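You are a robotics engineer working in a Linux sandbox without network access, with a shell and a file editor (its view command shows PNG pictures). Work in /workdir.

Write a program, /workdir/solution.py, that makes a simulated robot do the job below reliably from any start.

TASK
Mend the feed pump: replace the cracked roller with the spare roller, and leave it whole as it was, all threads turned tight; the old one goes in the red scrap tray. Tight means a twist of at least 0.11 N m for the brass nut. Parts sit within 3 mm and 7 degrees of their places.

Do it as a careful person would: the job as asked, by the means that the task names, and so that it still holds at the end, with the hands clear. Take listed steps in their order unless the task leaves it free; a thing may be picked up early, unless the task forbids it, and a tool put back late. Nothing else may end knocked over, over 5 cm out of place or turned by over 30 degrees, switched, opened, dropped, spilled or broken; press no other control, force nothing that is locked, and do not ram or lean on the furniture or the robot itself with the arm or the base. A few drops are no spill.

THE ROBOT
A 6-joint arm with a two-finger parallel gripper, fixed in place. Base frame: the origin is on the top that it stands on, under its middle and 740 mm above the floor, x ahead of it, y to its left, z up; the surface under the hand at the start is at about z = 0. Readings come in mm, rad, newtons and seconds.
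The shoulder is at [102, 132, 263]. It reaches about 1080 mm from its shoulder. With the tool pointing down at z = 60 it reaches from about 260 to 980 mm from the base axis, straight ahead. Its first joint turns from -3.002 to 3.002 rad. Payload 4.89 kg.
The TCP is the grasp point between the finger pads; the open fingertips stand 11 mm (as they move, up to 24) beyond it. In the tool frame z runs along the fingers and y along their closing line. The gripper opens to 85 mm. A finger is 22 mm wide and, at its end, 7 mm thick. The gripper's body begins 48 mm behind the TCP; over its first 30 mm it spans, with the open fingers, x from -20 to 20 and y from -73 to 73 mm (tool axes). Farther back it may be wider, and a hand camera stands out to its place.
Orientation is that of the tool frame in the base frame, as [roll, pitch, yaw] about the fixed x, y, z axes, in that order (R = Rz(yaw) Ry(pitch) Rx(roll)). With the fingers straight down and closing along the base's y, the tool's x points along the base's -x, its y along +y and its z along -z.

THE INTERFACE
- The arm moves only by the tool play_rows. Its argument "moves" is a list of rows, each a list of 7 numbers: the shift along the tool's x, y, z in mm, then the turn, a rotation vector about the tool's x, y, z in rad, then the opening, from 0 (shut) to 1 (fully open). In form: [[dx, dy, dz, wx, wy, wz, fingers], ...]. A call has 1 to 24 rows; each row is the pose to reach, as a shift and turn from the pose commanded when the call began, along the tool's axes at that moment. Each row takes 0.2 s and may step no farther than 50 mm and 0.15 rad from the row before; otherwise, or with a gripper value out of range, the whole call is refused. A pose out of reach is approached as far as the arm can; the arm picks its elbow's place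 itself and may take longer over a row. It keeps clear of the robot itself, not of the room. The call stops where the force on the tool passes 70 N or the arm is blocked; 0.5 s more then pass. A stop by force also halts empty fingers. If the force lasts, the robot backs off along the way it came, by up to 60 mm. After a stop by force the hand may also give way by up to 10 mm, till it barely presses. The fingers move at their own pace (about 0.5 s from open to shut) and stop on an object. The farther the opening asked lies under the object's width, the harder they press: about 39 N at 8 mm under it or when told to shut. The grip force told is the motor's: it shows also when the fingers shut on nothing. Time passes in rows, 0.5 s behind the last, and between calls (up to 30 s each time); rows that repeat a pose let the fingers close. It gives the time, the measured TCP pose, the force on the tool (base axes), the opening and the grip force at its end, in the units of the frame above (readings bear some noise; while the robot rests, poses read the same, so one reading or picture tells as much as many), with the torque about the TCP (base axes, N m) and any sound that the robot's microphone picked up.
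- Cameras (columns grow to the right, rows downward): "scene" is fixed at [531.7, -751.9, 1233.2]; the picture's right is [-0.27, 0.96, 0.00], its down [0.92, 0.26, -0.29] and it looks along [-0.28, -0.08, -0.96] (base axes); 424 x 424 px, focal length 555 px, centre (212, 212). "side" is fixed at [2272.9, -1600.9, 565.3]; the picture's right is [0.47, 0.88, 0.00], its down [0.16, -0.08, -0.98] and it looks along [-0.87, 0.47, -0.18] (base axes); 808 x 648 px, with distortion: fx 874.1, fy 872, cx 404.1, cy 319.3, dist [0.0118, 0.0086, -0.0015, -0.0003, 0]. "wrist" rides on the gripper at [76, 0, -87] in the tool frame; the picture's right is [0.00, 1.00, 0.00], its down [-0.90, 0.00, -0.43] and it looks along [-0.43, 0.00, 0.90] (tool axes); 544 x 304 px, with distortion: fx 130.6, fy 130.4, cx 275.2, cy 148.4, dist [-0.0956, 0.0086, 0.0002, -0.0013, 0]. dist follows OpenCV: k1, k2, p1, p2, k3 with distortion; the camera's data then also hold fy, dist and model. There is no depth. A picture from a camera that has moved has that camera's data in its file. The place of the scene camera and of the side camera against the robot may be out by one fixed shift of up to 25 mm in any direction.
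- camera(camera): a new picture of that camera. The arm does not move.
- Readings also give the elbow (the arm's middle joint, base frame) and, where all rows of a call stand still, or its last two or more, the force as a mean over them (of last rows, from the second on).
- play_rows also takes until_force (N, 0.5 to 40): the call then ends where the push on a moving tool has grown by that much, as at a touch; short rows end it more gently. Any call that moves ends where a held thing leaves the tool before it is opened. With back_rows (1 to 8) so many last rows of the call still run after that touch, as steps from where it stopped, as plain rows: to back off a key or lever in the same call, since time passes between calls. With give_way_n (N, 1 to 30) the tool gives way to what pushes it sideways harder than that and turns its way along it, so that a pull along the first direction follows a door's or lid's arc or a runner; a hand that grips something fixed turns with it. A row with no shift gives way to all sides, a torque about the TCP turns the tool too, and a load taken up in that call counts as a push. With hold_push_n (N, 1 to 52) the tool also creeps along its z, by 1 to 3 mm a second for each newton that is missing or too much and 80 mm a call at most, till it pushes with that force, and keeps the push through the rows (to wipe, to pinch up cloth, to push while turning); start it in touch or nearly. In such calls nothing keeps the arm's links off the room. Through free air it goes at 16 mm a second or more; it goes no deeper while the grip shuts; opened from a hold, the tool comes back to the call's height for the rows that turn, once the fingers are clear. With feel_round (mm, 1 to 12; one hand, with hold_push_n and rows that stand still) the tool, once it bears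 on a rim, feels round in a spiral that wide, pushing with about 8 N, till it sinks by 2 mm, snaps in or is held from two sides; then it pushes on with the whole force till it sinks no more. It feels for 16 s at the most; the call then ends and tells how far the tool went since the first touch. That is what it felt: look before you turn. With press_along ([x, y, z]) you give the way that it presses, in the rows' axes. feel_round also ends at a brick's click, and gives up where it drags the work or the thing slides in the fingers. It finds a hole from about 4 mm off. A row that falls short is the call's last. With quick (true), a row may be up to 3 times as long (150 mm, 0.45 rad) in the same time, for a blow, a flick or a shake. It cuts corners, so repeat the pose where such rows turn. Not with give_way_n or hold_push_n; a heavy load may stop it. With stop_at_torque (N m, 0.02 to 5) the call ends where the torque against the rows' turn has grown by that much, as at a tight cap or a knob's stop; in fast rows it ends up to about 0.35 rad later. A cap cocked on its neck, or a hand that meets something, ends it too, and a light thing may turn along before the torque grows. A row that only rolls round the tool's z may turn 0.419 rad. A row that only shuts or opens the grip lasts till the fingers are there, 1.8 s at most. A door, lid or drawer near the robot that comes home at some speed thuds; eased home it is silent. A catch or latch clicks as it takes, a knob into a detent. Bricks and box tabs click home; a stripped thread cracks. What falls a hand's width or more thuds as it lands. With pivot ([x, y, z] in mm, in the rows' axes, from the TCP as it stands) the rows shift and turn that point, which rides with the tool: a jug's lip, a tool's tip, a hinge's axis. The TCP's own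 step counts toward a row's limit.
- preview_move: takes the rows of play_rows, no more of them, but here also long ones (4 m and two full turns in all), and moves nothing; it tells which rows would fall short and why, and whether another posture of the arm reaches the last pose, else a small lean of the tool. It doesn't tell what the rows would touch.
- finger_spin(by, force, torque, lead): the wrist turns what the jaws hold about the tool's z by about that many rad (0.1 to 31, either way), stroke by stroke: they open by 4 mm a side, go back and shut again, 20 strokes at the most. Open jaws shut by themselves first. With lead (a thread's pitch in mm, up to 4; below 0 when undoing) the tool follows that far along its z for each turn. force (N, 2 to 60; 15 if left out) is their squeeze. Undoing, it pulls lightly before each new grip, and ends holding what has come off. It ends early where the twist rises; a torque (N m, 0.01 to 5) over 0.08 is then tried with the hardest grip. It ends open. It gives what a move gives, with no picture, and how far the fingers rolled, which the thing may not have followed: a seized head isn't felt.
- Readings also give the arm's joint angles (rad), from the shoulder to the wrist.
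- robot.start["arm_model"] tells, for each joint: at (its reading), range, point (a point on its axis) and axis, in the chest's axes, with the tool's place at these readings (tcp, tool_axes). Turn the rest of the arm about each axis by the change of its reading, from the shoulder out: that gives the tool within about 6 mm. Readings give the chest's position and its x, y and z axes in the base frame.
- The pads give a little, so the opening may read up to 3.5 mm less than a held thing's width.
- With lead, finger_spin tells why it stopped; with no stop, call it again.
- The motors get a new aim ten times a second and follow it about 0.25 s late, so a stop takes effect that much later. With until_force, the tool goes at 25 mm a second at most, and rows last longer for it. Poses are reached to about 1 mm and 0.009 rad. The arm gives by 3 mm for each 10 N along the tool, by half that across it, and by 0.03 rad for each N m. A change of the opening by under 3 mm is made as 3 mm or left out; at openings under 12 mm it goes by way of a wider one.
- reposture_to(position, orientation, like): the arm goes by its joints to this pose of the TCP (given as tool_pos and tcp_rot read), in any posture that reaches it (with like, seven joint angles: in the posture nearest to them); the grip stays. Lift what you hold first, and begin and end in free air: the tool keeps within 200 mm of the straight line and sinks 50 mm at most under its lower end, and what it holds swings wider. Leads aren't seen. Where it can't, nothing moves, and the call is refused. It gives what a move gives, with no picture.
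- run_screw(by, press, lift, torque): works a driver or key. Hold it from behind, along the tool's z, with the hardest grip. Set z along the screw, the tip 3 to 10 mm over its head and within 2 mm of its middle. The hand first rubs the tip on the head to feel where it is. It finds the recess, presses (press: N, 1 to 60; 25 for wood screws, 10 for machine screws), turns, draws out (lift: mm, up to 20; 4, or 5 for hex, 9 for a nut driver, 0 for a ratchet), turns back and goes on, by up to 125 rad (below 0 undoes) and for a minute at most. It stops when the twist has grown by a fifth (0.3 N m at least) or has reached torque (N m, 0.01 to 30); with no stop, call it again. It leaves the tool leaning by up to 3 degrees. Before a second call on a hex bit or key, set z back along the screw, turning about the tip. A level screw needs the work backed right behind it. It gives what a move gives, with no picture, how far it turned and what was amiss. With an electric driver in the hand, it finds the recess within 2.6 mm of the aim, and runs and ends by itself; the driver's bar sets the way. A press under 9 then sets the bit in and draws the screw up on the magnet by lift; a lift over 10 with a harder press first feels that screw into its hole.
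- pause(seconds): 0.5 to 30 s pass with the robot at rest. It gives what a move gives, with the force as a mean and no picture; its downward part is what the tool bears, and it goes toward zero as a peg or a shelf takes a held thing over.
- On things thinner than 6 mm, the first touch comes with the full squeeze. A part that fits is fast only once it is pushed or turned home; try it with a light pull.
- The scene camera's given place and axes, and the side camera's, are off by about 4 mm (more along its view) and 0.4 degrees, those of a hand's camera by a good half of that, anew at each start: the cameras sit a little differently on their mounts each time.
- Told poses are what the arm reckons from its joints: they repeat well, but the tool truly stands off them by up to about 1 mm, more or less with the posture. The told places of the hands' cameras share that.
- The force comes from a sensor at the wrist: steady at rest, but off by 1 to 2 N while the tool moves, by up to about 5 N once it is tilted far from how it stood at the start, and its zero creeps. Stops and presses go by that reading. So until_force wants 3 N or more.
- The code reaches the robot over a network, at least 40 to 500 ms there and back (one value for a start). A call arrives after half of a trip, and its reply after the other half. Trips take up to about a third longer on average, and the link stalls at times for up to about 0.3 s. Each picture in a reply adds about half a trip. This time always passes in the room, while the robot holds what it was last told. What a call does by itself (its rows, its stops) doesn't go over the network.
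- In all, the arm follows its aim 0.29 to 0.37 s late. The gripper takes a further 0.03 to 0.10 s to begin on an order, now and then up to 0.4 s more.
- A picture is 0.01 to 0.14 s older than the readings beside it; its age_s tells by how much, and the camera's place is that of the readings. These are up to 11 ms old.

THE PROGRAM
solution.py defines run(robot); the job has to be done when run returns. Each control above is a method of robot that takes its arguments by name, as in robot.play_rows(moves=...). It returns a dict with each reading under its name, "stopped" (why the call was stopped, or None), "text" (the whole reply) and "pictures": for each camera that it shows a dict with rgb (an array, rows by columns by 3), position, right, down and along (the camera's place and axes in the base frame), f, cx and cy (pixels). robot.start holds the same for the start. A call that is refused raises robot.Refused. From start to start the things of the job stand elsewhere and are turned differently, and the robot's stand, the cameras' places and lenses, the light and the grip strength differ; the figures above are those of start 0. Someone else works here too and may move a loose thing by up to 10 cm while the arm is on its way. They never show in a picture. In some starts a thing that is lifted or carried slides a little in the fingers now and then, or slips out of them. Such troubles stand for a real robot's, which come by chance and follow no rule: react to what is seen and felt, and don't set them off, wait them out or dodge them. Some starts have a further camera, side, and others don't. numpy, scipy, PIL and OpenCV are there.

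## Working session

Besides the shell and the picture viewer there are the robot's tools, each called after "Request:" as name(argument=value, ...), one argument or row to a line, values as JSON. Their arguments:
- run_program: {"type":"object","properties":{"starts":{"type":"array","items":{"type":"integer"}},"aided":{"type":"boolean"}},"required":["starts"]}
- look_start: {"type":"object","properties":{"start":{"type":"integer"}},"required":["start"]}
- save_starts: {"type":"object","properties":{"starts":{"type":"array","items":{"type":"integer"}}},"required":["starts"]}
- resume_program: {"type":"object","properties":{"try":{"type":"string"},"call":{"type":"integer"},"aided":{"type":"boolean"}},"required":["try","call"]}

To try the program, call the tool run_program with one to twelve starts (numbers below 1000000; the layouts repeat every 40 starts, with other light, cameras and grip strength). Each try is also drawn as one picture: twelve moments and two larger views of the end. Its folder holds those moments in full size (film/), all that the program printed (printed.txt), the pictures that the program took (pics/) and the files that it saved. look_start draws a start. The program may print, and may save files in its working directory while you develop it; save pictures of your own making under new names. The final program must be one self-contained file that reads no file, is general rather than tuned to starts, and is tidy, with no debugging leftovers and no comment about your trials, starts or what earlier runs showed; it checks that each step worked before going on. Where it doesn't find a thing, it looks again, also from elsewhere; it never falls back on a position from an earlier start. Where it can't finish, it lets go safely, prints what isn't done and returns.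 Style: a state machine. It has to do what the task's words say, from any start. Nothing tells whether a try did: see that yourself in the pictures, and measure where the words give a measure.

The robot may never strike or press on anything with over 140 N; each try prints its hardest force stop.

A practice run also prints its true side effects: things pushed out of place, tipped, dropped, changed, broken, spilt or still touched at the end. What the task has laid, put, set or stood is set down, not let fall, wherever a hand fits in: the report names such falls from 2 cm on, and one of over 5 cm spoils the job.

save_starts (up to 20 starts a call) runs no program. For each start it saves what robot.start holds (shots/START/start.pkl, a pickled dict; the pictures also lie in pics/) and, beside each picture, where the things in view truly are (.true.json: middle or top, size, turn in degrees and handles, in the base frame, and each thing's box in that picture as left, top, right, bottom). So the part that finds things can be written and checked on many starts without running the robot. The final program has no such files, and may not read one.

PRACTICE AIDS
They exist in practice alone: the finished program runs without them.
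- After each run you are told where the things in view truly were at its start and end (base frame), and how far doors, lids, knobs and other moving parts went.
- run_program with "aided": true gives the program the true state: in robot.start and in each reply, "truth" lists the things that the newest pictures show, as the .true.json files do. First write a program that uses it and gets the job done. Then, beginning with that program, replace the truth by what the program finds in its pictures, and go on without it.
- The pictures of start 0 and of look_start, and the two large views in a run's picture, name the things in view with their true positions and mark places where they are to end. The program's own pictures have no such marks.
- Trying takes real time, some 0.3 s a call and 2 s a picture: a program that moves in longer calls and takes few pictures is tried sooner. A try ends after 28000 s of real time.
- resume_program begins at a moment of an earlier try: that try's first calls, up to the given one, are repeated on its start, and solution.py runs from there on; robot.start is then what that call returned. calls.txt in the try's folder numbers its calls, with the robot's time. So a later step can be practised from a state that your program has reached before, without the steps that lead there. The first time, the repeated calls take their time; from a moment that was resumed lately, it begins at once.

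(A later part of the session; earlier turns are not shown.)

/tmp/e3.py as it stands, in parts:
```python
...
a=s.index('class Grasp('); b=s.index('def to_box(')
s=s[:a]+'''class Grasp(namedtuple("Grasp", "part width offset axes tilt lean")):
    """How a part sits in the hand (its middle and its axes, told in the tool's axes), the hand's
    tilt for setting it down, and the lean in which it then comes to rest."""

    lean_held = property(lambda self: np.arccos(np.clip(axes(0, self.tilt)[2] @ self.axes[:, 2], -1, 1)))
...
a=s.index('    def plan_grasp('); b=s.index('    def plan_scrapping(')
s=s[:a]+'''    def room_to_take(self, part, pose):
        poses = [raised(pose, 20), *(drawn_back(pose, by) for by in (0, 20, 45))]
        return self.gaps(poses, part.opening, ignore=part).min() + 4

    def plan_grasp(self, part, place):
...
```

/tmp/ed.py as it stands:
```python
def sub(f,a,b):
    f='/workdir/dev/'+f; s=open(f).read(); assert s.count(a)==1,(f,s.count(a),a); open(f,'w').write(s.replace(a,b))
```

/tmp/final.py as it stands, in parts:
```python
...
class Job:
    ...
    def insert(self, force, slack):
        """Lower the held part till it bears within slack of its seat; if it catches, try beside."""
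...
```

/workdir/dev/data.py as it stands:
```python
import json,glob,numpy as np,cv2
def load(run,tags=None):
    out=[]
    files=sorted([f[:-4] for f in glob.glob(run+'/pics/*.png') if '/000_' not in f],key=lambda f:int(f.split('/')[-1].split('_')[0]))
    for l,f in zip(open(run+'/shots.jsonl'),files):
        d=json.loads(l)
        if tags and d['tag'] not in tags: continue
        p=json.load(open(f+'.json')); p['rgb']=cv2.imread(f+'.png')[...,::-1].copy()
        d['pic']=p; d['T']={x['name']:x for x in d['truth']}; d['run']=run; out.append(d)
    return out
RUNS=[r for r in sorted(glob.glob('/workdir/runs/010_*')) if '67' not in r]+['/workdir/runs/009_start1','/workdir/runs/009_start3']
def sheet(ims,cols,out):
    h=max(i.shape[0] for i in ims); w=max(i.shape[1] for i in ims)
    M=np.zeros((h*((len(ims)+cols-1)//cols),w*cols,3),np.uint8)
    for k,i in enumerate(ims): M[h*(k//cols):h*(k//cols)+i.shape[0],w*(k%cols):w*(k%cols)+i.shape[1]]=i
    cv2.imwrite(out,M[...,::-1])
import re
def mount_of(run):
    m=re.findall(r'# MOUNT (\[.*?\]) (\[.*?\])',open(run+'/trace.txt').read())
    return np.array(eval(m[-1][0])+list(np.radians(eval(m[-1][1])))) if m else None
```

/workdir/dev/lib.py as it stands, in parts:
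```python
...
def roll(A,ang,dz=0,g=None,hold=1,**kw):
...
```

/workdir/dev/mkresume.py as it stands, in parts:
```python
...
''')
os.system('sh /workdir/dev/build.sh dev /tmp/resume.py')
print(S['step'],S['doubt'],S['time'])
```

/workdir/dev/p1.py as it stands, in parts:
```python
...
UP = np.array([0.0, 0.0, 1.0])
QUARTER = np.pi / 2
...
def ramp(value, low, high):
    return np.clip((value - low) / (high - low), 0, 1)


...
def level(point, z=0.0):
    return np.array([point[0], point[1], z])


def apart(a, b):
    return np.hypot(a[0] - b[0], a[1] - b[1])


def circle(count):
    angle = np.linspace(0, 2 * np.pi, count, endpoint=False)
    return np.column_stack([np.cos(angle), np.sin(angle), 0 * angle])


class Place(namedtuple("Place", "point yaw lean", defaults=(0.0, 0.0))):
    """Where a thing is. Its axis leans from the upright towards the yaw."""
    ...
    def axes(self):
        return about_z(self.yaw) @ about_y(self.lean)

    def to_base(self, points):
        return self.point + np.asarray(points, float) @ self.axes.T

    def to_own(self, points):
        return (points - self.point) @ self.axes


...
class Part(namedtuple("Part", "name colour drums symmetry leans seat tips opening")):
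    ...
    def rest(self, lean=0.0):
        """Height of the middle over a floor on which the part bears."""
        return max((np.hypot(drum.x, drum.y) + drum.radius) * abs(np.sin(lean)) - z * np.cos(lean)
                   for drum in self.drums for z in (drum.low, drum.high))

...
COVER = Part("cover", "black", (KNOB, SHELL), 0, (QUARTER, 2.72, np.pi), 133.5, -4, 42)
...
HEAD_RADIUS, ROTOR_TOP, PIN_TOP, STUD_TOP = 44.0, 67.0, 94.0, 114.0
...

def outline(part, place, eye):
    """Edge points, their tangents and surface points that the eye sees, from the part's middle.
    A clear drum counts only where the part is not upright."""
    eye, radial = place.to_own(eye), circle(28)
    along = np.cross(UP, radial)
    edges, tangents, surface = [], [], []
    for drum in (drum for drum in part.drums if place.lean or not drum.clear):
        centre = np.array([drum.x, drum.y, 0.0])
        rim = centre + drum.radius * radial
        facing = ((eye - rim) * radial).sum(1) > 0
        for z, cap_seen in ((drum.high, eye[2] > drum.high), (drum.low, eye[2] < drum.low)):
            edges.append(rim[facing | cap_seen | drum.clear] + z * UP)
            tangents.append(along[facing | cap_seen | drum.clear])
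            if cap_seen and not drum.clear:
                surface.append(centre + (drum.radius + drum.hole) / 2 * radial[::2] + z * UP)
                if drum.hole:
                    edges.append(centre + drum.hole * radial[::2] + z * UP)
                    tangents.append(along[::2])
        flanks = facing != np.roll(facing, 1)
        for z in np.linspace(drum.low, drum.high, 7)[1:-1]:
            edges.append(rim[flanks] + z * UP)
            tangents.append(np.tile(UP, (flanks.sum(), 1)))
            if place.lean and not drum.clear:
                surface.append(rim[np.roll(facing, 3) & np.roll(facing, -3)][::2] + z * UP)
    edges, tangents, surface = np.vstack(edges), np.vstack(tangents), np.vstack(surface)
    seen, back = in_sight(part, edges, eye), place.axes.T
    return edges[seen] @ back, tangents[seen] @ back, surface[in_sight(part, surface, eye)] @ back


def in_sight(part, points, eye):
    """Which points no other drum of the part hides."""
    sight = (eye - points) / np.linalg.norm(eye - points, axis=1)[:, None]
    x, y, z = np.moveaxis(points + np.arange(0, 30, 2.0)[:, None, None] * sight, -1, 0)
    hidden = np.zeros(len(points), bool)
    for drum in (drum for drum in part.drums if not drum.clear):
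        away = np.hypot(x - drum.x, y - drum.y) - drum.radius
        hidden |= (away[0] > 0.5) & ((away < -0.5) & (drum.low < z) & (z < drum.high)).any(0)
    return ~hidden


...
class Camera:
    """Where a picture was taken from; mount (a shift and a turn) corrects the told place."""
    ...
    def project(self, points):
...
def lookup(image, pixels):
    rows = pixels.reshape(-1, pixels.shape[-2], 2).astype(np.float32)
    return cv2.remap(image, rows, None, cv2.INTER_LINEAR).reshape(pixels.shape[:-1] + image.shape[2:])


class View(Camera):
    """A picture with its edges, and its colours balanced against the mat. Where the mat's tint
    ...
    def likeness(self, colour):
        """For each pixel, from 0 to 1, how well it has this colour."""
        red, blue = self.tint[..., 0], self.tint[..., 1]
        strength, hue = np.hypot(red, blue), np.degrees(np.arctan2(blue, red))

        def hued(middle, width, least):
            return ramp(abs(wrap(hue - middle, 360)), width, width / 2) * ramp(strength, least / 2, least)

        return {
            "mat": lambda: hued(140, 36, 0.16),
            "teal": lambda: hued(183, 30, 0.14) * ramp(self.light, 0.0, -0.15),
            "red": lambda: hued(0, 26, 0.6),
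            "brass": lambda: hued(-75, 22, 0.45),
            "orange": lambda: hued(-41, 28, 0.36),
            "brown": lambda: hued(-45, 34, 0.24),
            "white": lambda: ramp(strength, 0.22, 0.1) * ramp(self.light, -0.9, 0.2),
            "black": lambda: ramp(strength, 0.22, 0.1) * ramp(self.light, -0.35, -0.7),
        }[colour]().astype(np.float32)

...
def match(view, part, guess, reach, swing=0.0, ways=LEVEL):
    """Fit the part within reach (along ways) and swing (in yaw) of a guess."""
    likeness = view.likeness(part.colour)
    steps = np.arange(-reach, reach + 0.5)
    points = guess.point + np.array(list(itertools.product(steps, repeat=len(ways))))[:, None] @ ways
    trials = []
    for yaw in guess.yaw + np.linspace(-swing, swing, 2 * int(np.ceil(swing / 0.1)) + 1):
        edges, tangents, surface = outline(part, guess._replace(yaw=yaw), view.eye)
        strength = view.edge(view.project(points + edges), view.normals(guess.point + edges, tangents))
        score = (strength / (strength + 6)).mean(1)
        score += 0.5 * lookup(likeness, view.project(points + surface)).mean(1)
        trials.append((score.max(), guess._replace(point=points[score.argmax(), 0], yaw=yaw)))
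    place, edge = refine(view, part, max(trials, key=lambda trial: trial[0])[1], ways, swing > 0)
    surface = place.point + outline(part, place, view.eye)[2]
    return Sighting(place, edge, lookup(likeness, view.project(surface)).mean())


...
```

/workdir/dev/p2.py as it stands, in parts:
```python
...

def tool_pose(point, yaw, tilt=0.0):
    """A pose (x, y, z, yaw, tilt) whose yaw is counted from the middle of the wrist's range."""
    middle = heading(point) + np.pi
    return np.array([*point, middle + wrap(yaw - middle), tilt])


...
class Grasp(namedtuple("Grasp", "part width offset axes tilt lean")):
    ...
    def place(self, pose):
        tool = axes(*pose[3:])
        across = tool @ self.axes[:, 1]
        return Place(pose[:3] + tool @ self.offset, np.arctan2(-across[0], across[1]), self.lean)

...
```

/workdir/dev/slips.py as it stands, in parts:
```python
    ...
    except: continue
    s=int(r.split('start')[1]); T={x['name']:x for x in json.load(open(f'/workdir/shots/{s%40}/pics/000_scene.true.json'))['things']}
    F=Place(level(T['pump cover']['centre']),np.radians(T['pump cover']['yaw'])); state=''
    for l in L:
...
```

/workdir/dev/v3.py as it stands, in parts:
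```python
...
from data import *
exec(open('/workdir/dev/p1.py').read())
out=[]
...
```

View /tmp/a.png

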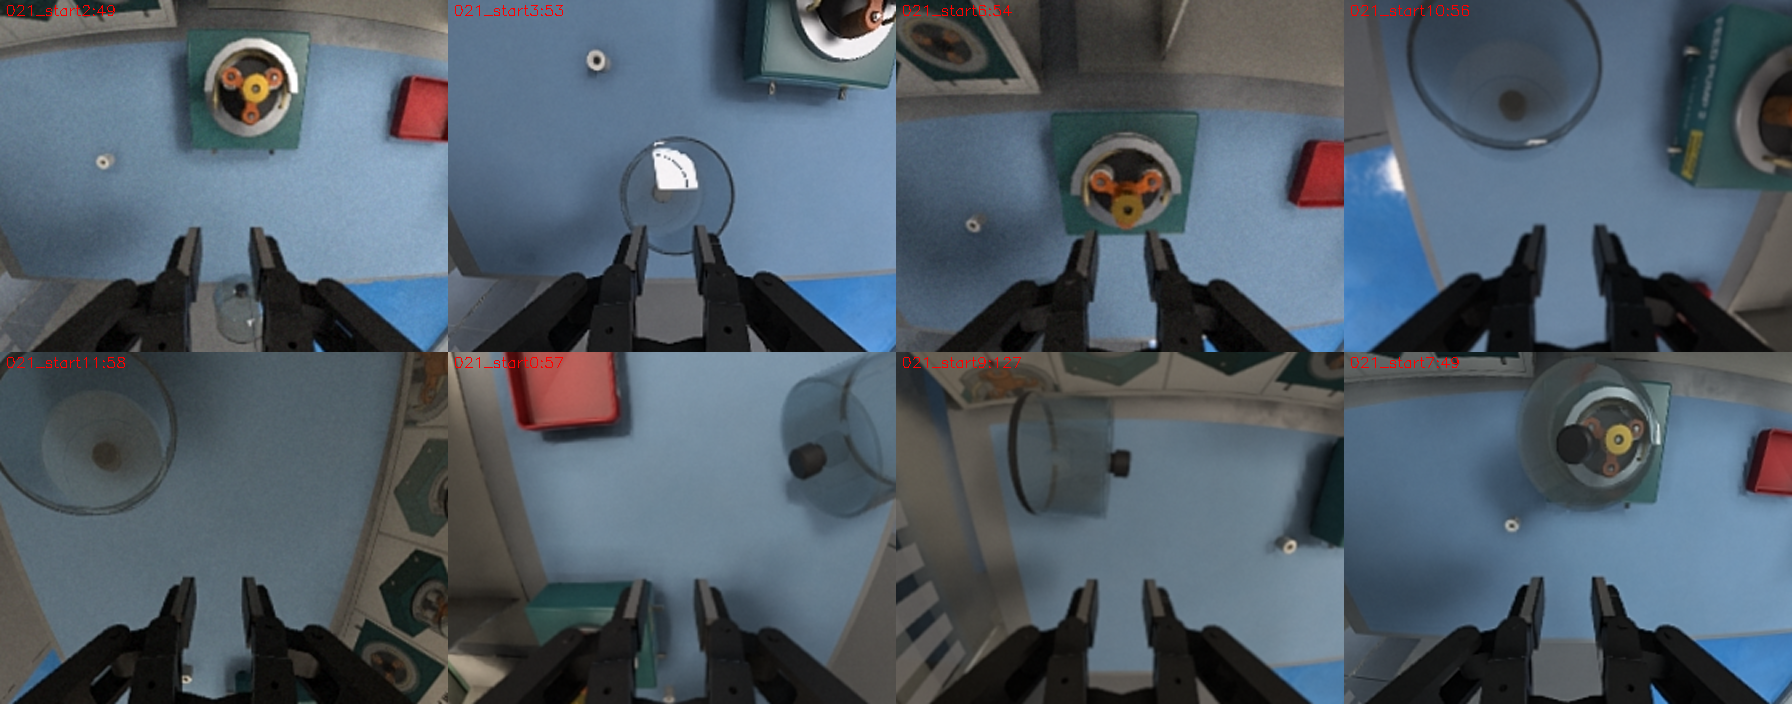

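```bash
cd /workdir; cat > /tmp/cd.py <<'EOF'
import sys,pickle; sys.path.insert(0,'/workdir/dev')
from data import *
exec(open('/workdir/dev/p1.py').read())
out=[]
for r in sorted(glob.glob('/workdir/runs/017_*')+glob.glob('/workdir/runs/021_*')+glob.glob('/workdir/runs/015_*')):
    try: D=load(r); m=mount_of(r)
    except Exception as e: print(r,e); continue
    if m is None: continue
    tint=View(D[1]['pic']).mat_tint; s=int(r.split('start')[1])
    T={x['name']:x for x in json.load(open(f'/workdir/shots/{s%40}/pics/000_scene.true.json'))['things']}
    F=(level(T['pump cover']['centre']),np.radians(T['pump cover']['yaw']))
    for d in D:
        t=d['T'].get('pump cover')
        if d['cam']=='wrist' and t and t['centre'][2]!=98 and t['centre'][2]!=99:
            out.append(dict(id=f"{r.split('/')[-1].replace('start','')}:{d['n']}",pic=d['pic'],m=m,tint=tint,c=np.array(t['centre'],float),tilt=t.get('tilt',0),tag=d['tag'],tool=np.array(d['tool_pos']),F=F,width=d['width'],rot=d['tcp_rot']))
pickle.dump(out,open('/tmp/cov.pkl','wb')); print(len(out))
import collections; print(collections.Counter(int(round(o['tilt']/10)*10) for o in out))
for tilt in (0,180):
    A=[]
    for o in out:
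        if o['tilt']!=tilt or o['c'][2]!=43: continue
        v=View(o['pic'],o['m'],o['tint'])
        if apart(v.eye,o['c'])>40 or v.eye[2]>310 or o['tool'][2]<115 and tilt==0: continue
        dark=cv2.morphologyEx(v.light,cv2.MORPH_BLACKHAT,np.ones((15,15)))
        A.append([[max(lookup(dark,v.project(level(o['c'],z if tilt==0 else 86-z)+[dx,dy,0]+r*circle(60))).mean() for dx in (-1,0,1) for dy in(-1,0,1)) for r in range(46,55)] for z in (0,2,4,6,8)])
    print(tilt,len(A)); print(np.round(np.mean(A,0),2))
EOF
python3 /tmp/cd.py
```

```text
692
Counter({0: 426, 160: 151, 90: 84, 20: 20, 180: 11})
0 44
[[0.06 0.05 0.04 0.03 0.02 0.03 0.04 0.04 0.04]
 [0.06 0.04 0.03 0.03 0.03 0.03 0.04 0.04 0.04]
 [0.05 0.04 0.03 0.03 0.03 0.03 0.04 0.04 0.04]
 [0.05 0.04 0.03 0.03 0.03 0.04 0.04 0.04 0.03]
 [0.04 0.03 0.03 0.03 0.03 0.04 0.04 0.04 0.03]]
180 3
[[0.12 0.16 0.21 0.27 0.29 0.25 0.16 0.11 0.06]
 [0.11 0.14 0.19 0.24 0.29 0.28 0.2  0.13 0.08]
 [0.1  0.13 0.17 0.21 0.27 0.29 0.24 0.15 0.1 ]
 [0.09 0.12 0.15 0.19 0.24 0.29 0.28 0.19 0.13]
 [0.08 0.11 0.14 0.18 0.22 0.27 0.29 0.24 0.15]]
```

```bash
cd /workdir; cat > /tmp/cv.py <<'EOF'
import sys,pickle; sys.path.insert(0,'/workdir/dev')
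from data import *
exec(open('/workdir/dev/p1.py').read())
out=pickle.load(open('/tmp/cov.pkl','rb')); ims=[]; seen=set()
for o in out:
    v=Camera(o['pic'],o['m']); key=(o['id'].split(':')[0],o['tilt'])
    if key in seen or apart(v.eye,o['c'])>70 or v.eye[2]>320 or o['tool'][2]<115 or o['tilt'] in range(10,30): continue
    if o['tilt']==0 and sum(k[1]==0 for k in seen)>=8: continue
    seen.add(key); u,w=v.project(o['c']).astype(int); im=np.pad(o['pic']['rgb'],((60,60),(60,60),(0,0)))[w:w+120,u:u+120]
    im=cv2.resize(im,None,fx=1.8,fy=1.8,interpolation=cv2.INTER_CUBIC); cv2.putText(im,f"{o['id']} t{o['tilt']}",(3,12),0,0.45,(255,0,0),1); ims.append(im)
sheet(ims[:21],7,'/tmp/a.png'); print(len(ims))
EOF
python3 /tmp/cv.py
```

```text
17
```

View /tmp/a.png

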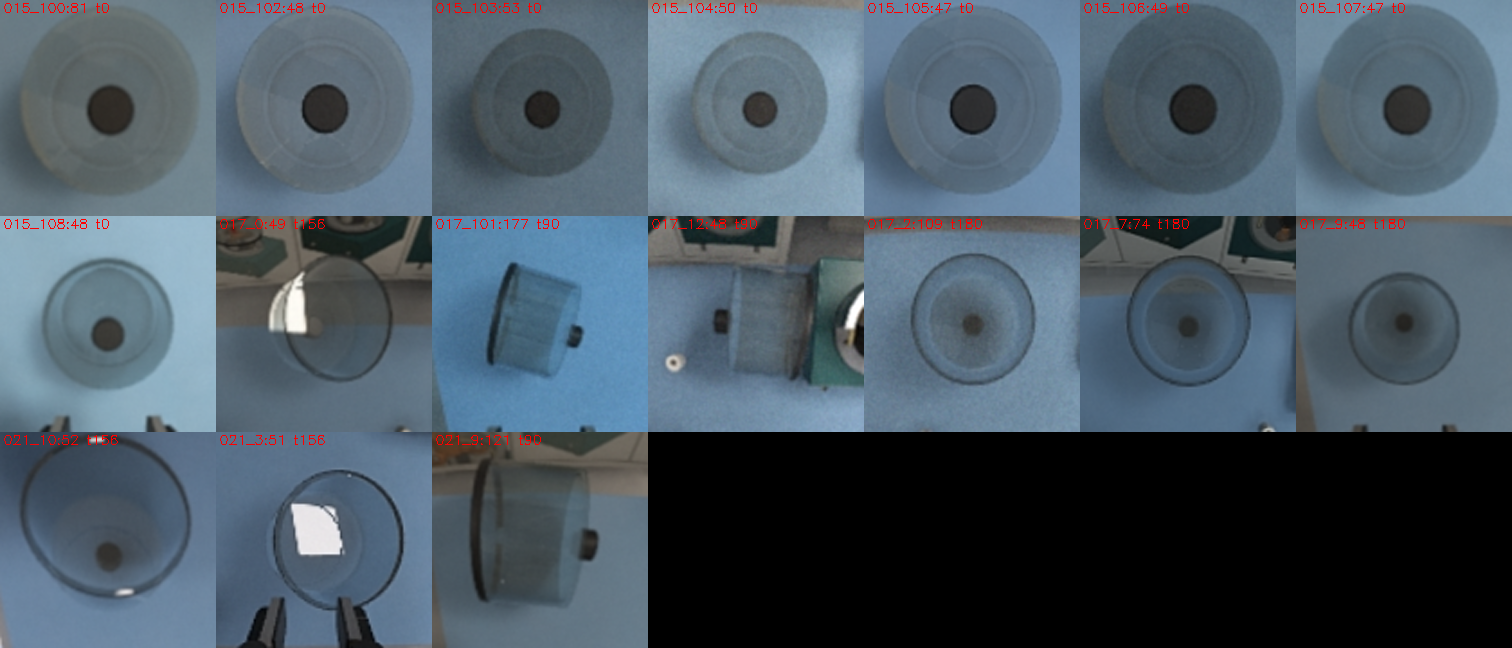

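```bash
cd /workdir; cp dev/p1.py /tmp/p1_before.py; cat > /tmp/e6.py <<'EOF'
exec(open('/tmp/ed.py').read())
s=open('/workdir/dev/p1.py').read()
a=s.index('def outline('); b=s.index('def in_sight(')
s=s[:a]+'''def outline(part, place, eye):
    """Edge points, their tangents and surface points that the eye sees, from the part's middle.
    A clear drum shows only its dark rim, and only when it has fallen over."""
    eye, radial = place.to_own(eye), circle(28)
    along = np.cross(UP, radial)
    edges, tangents, surface = [], [], []
    for drum in part.drums:
        centre = np.array([drum.x, drum.y, 0.0])
        rim = centre + drum.radius * radial
        facing = ((eye - rim) * radial).sum(1) > 0
        if drum.clear:
            seen = (facing | (eye[2] < drum.low)) & bool(place.lean)
            edges += [centre + (drum.radius + 1) * radial[seen] + drum.low * UP] * 2
            tangents += [along[seen]] * 2
            surface.append(rim[seen] + (drum.low + 1) * UP)
            continue
        for z, cap_seen in ((drum.high, eye[2] > drum.high), (drum.low, eye[2] < drum.low)):
            edges.append(rim[facing | cap_seen] + z * UP)
            tangents.append(along[facing | cap_seen])
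            if cap_seen:
                surface.append(centre + (drum.radius + drum.hole) / 2 * radial[::2] + z * UP)
            if cap_seen and drum.hole:
                edges.append(centre + drum.hole * radial[::2] + z * UP)
                tangents.append(along[::2])
        flanks = facing != np.roll(facing, 1)
        for z in np.linspace(drum.low, drum.high, 7)[1:-1]:
            edges.append(rim[flanks] + z * UP)
            tangents.append(np.tile(UP, (flanks.sum(), 1)))
            if place.lean == QUARTER:
                surface.append(rim[np.roll(facing, 3) & np.roll(facing, -3)][::2] + z * UP)
    edges, tangents, surface = np.vstack(edges), np.vstack(tangents), np.vstack(surface)
    seen, back = in_sight(part, edges, eye), place.axes.T
    return edges[seen] @ back, tangents[seen] @ back, surface[in_sight(part, surface, eye)] @ back


'''+s[b:]
open('/workdir/dev/p1.py','w').write(s)
sub('p1.py','''            "black": lambda: ramp(strength, 0.22, 0.1) * ramp(self.light, -0.35, -0.7),''','''            "black": lambda: np.maximum(ramp(strength, 0.22, 0.1) * ramp(self.light, -0.35, -0.7), dark_lines()),''')
sub('p1.py','''        return {
            "mat"''','''        def dark_lines():
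            return ramp(cv2.morphologyEx(self.light, cv2.MORPH_BLACKHAT, np.ones((7, 7))), 0.06, 0.2)

        return {
            "mat"''')
sub('p1.py','''    for yaw in guess.yaw + np.linspace(-swing, swing, 2 * int(np.ceil(swing / 0.1)) + 1):''','''    for yaw in guess.yaw + np.linspace(-swing, swing, 2 * int(np.ceil(swing * max(part.spread, 20) / 2)) + 1):''')
EOF
python3 /tmp/e6.py; cat > /tmp/ce.py <<'EOF'
import sys,pickle,time; sys.path.insert(0,'/workdir/dev')
from data import *
exec(open('/workdir/dev/p1.py').read())
out=pickle.load(open('/tmp/cov.pkl','rb')); cnt={}; rng=np.random.default_rng(0)
half=int(sys.argv[1]); k=0
for o in out:
    v=Camera(o['pic'],o['m']); key=(o['id'].split(':')[0],o['tilt'])
    if cnt.get(key,0)>=(2 if o['tilt']>40 else 1) or apart(v.eye,o['c'])>130 or v.eye[2]>320 or o['tool'][2]<115 or abs(o['rot'][1])>.1 or abs(abs(o['rot'][0])-3.14)>.1 or apart(o['tool'],o['c'])<30: continue
    if o['tilt']==0 and key[0][:3]=='015' and key[0][-1] not in '048': continue
    cnt[key]=cnt.get(key,0)+1; k+=1
    if k%2!=half: continue
    v=View(o['pic'],o['m'],o['tint']); lean=min((0,*COVER.leans),key=lambda l:abs(l-np.radians(o['tilt']))); dark=v.likeness('black')
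    def sc(y):
        p=Place(o['c'],y,lean); p=p._replace(point=p.to_base([0,0,35.5])); return lookup(dark,v.project(p.point+outline(COVER,p,v.eye)[2])).mean(),p
    p=max((sc(y) for y in np.arange(0,6.28,.03)),key=lambda t:t[0])[1]; floor=0 if o['c'][2]<60 else ROTOR_TOP
    point=p.point+[*rng.uniform(-4,4,2),0]; res=[]; t0=time.time()
    for l in (0.0,*COVER.leans):
        z=floor+COVER.rest(l); g=Place(v.eye+(point-v.eye)*(z-v.eye[2])/(point[2]-v.eye[2]),0.,l)
        s=match(v,COVER,g,10,np.pi if l%np.pi else 0); res.append(f"{'*' if l==lean else ' '}{s.edge:.2f}/{s.colour:.2f}={s.score:.2f}"+(f" d{apart(s.place.to_base([0,0,-35.5]),o['c']):.0f}" if l==lean else ''))
    print(f"{o['id']:12s} t{o['tilt']:<3} {apart(v.eye,o['c']):3.0f} z{v.eye[2]:.0f}",*res,f'{time.time()-t0:.0f}s'.replace('0.','.'),flush=True)
EOF
(python3 /tmp/ce.py 0 > /tmp/s1.txt & python3 /tmp/ce.py 1 > /tmp/s2.txt; wait); sort -k2,2 /tmp/s1.txt /tmp/s2.txt | sed 's/0\./\./g'
```

```text
017_3:51     t0     2 z250 *.72/1.00=.72 d1  .18/.70=.13  .16/.43=.07  .17/.35=.06 1s
017_5:54     t0     3 z254 *.59/1.00=.59 d0  .15/.78=.12  .18/.45=.08  .17/.35=.06 1s
017_7:52     t0     3 z209 *.56/1.00=.56 d0  .10/.71=.07  .14/.33=.05  .14/.33=.05 1s
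021_9:47     t0     3 z213 *.32/1.00=.32 d0  .08/.81=.07  .13/.34=.04  .13/.33=.04 1s
017_3:72     t15    3 z303 *.40/1.00=.40 d12  .11/.81=.09  .14/.63=.09  .17/.43=.07 1s
017_6:94     t15    1 z304 *.22/1.00=.22 d9  .12/.83=.10  .12/.65=.08  .18/.43=.08 1s
017_0:49     t156   2 z302  .22/.41=.09  .18/.22=.04 *.33/.45=.15 d1  .13/.07=.01 1s
017_0:51     t156  58 z301  .11/.30=.03  .14/.57=.08 *.32/.73=.23 d1  .13/.27=.04 1s
017_7:74     t180   4 z300  .14/.81=.12  .15/.80=.12  .17/.41=.07 *.41/.98=.40 d1 1s
017_7:76     t180  60 z299  .11/.80=.09  .15/.67=.10  .19/.37=.07 *.35/.90=.32 d1 1s
017_9:48     t180  38 z308  .19/.80=.15  .17/.63=.11  .15/.35=.05 *.32/.82=.26 d1 1s
017_9:52     t180  72 z309  .16/.83=.13  .16/.62=.10  .21/.35=.07 *.33/.79=.26 d1 1s
021_7:45     t20   26 z300 *.37/.92=.34 d11  .13/.86=.11  .17/.63=.11  .17/.49=.08 1s
021_0:53     t90  130 z245  .14/.90=.12 *.48/.92=.44 d3  .17/.44=.07  .18/.35=.07 1s
021_0:57     t90  130 z210  .24/.84=.20 *.42/.75=.32 d4  .11/.40=.04  .12/.40=.05 2s
021_10:52    t156  45 z246  .08/.91=.07  .13/.68=.09 *.44/.93=.41 d1  .23/.36=.08 1s
021_10:56    t156  44 z211  .08/.86=.07  .12/.71=.08 *.37/.98=.36 d1  .18/.36=.06 1s
021_11:50    t156  75 z246  .13/.90=.12  .13/.59=.08 *.36/.83=.30 d2  .18/.34=.06 1s
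021_11:52    t156 103 z246  .23/.82=.19  .20/.60=.12 *.31/.71=.22 d3  .12/.34=.04 1s
021_3:126    t156  95 z213  .15/.91=.13  .17/.74=.13 *.33/.97=.32 d0  .13/.47=.06 1s
017_2:109    t180   3 z300  .22/.76=.16  .16/.63=.10  .23/.35=.08 *.37/.97=.36 d2 1s
017_2:111    t180  61 z300  .21/.66=.14  .14/.53=.08  .24/.31=.07 *.35/.85=.29 d2 1s
017_10:48    t19    4 z303 *.09/.96=.09 d7  .12/.58=.07  .13/.65=.09  .11/.41=.04 1s
017_11:49    t21    6 z301 *.52/.96=.50 d12  .11/.75=.08  .15/.65=.10  .12/.54=.07 1s
017_12:48    t90    3 z303  .27/.55=.15 *.32/.75=.24 d0  .23/.46=.11  .18/.38=.07 1s
017_12:50    t90   59 z303  .37/.87=.32 *.39/.69=.27 d1  .23/.54=.12  .20/.45=.09 1s
021_9:121    t90    5 z248  .12/.54=.07 *.34/.61=.21 d1  .16/.38=.06  .11/.30=.03 1s
021_9:123    t90   32 z247  .15/.84=.13 *.36/.92=.33 d1  .21/.51=.11  .19/.44=.08 1s
015_100:81   t0     2 z210 *.37/1.00=.37 d1  .08/.71=.06  .14/.33=.05  .10/.34=.03 1s
015_104:50   t0     5 z255 *.51/1.00=.51 d1  .17/.87=.14  .16/.34=.05  .20/.34=.07 1s
015_108:48   t0    37 z250 *.50/1.00=.50 d1  .19/.81=.15  .17/.35=.06  .18/.37=.07 2s
017_101:71   t0     2 z210 *.62/1.00=.62 d1  .14/.70=.10  .17/.35=.06  .16/.33=.05 1s
017_101:177  t90   38 z302  .22/.84=.19 *.44/.69=.31 d1  .23/.30=.07  .15/.34=.05 1s
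017_101:181  t90   70 z301  .21/.94=.20 *.62/.76=.47 d1  .21/.38=.08  .26/.36=.09 1s
```

```bash
cd /workdir && ls dev runs | head -80 && wc -l dev/p*.py && cat dev/build.sh
```

```text
dev:
bak1
build.sh
cam.py
col.py
d.py
data.py
drop.py
dropcover.py
e1.py
e2.py
e3.py
e4.py
e5.py
e6.py
ev.py
hooks.py
k.py
lib.py
logged.py
m.py
mkresume.py
mont.py
motion.py
p1.py
p2.py
p3.py
pv.py
r.py
sim.py
slips.py
t.py
v1.py
v2.py
v3.py
vision.py
xcover.py

runs:
003_start19
004_start19
005_start19
006_start19
007_start19
008_start1
008_start10
008_start15
008_start2
008_start28
008_start3
008_start30
008_start33
008_start35
008_start38
008_start4
008_start8
009_start1
009_start19
009_start23
009_start26
009_start3
009_start7
010_start40
010_start42
010_start44
010_start46
010_start49
010_start50
010_start52
010_start56
010_start65
010_start67
010_start69
010_start71
011_start19
011_start3
012_start14
012_start17
012_start19
012_start28
  385 dev/p1.py
  476 dev/p2.py
  480 dev/p3.py
    8 dev/pv.py
 1349 total
cd /workdir
cat dev/p1.py dev/p2.py dev/p3.py > /tmp/final.py
if [ "$1" = final ]; then cp /tmp/final.py solution.py; else cat /tmp/final.py dev/logged.py dev/hooks.py $2 > solution.py; fi
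python3 -m py_compile solution.py; python3 -m pyflakes /tmp/final.py 2>/dev/null; wc -l /tmp/final.py
```

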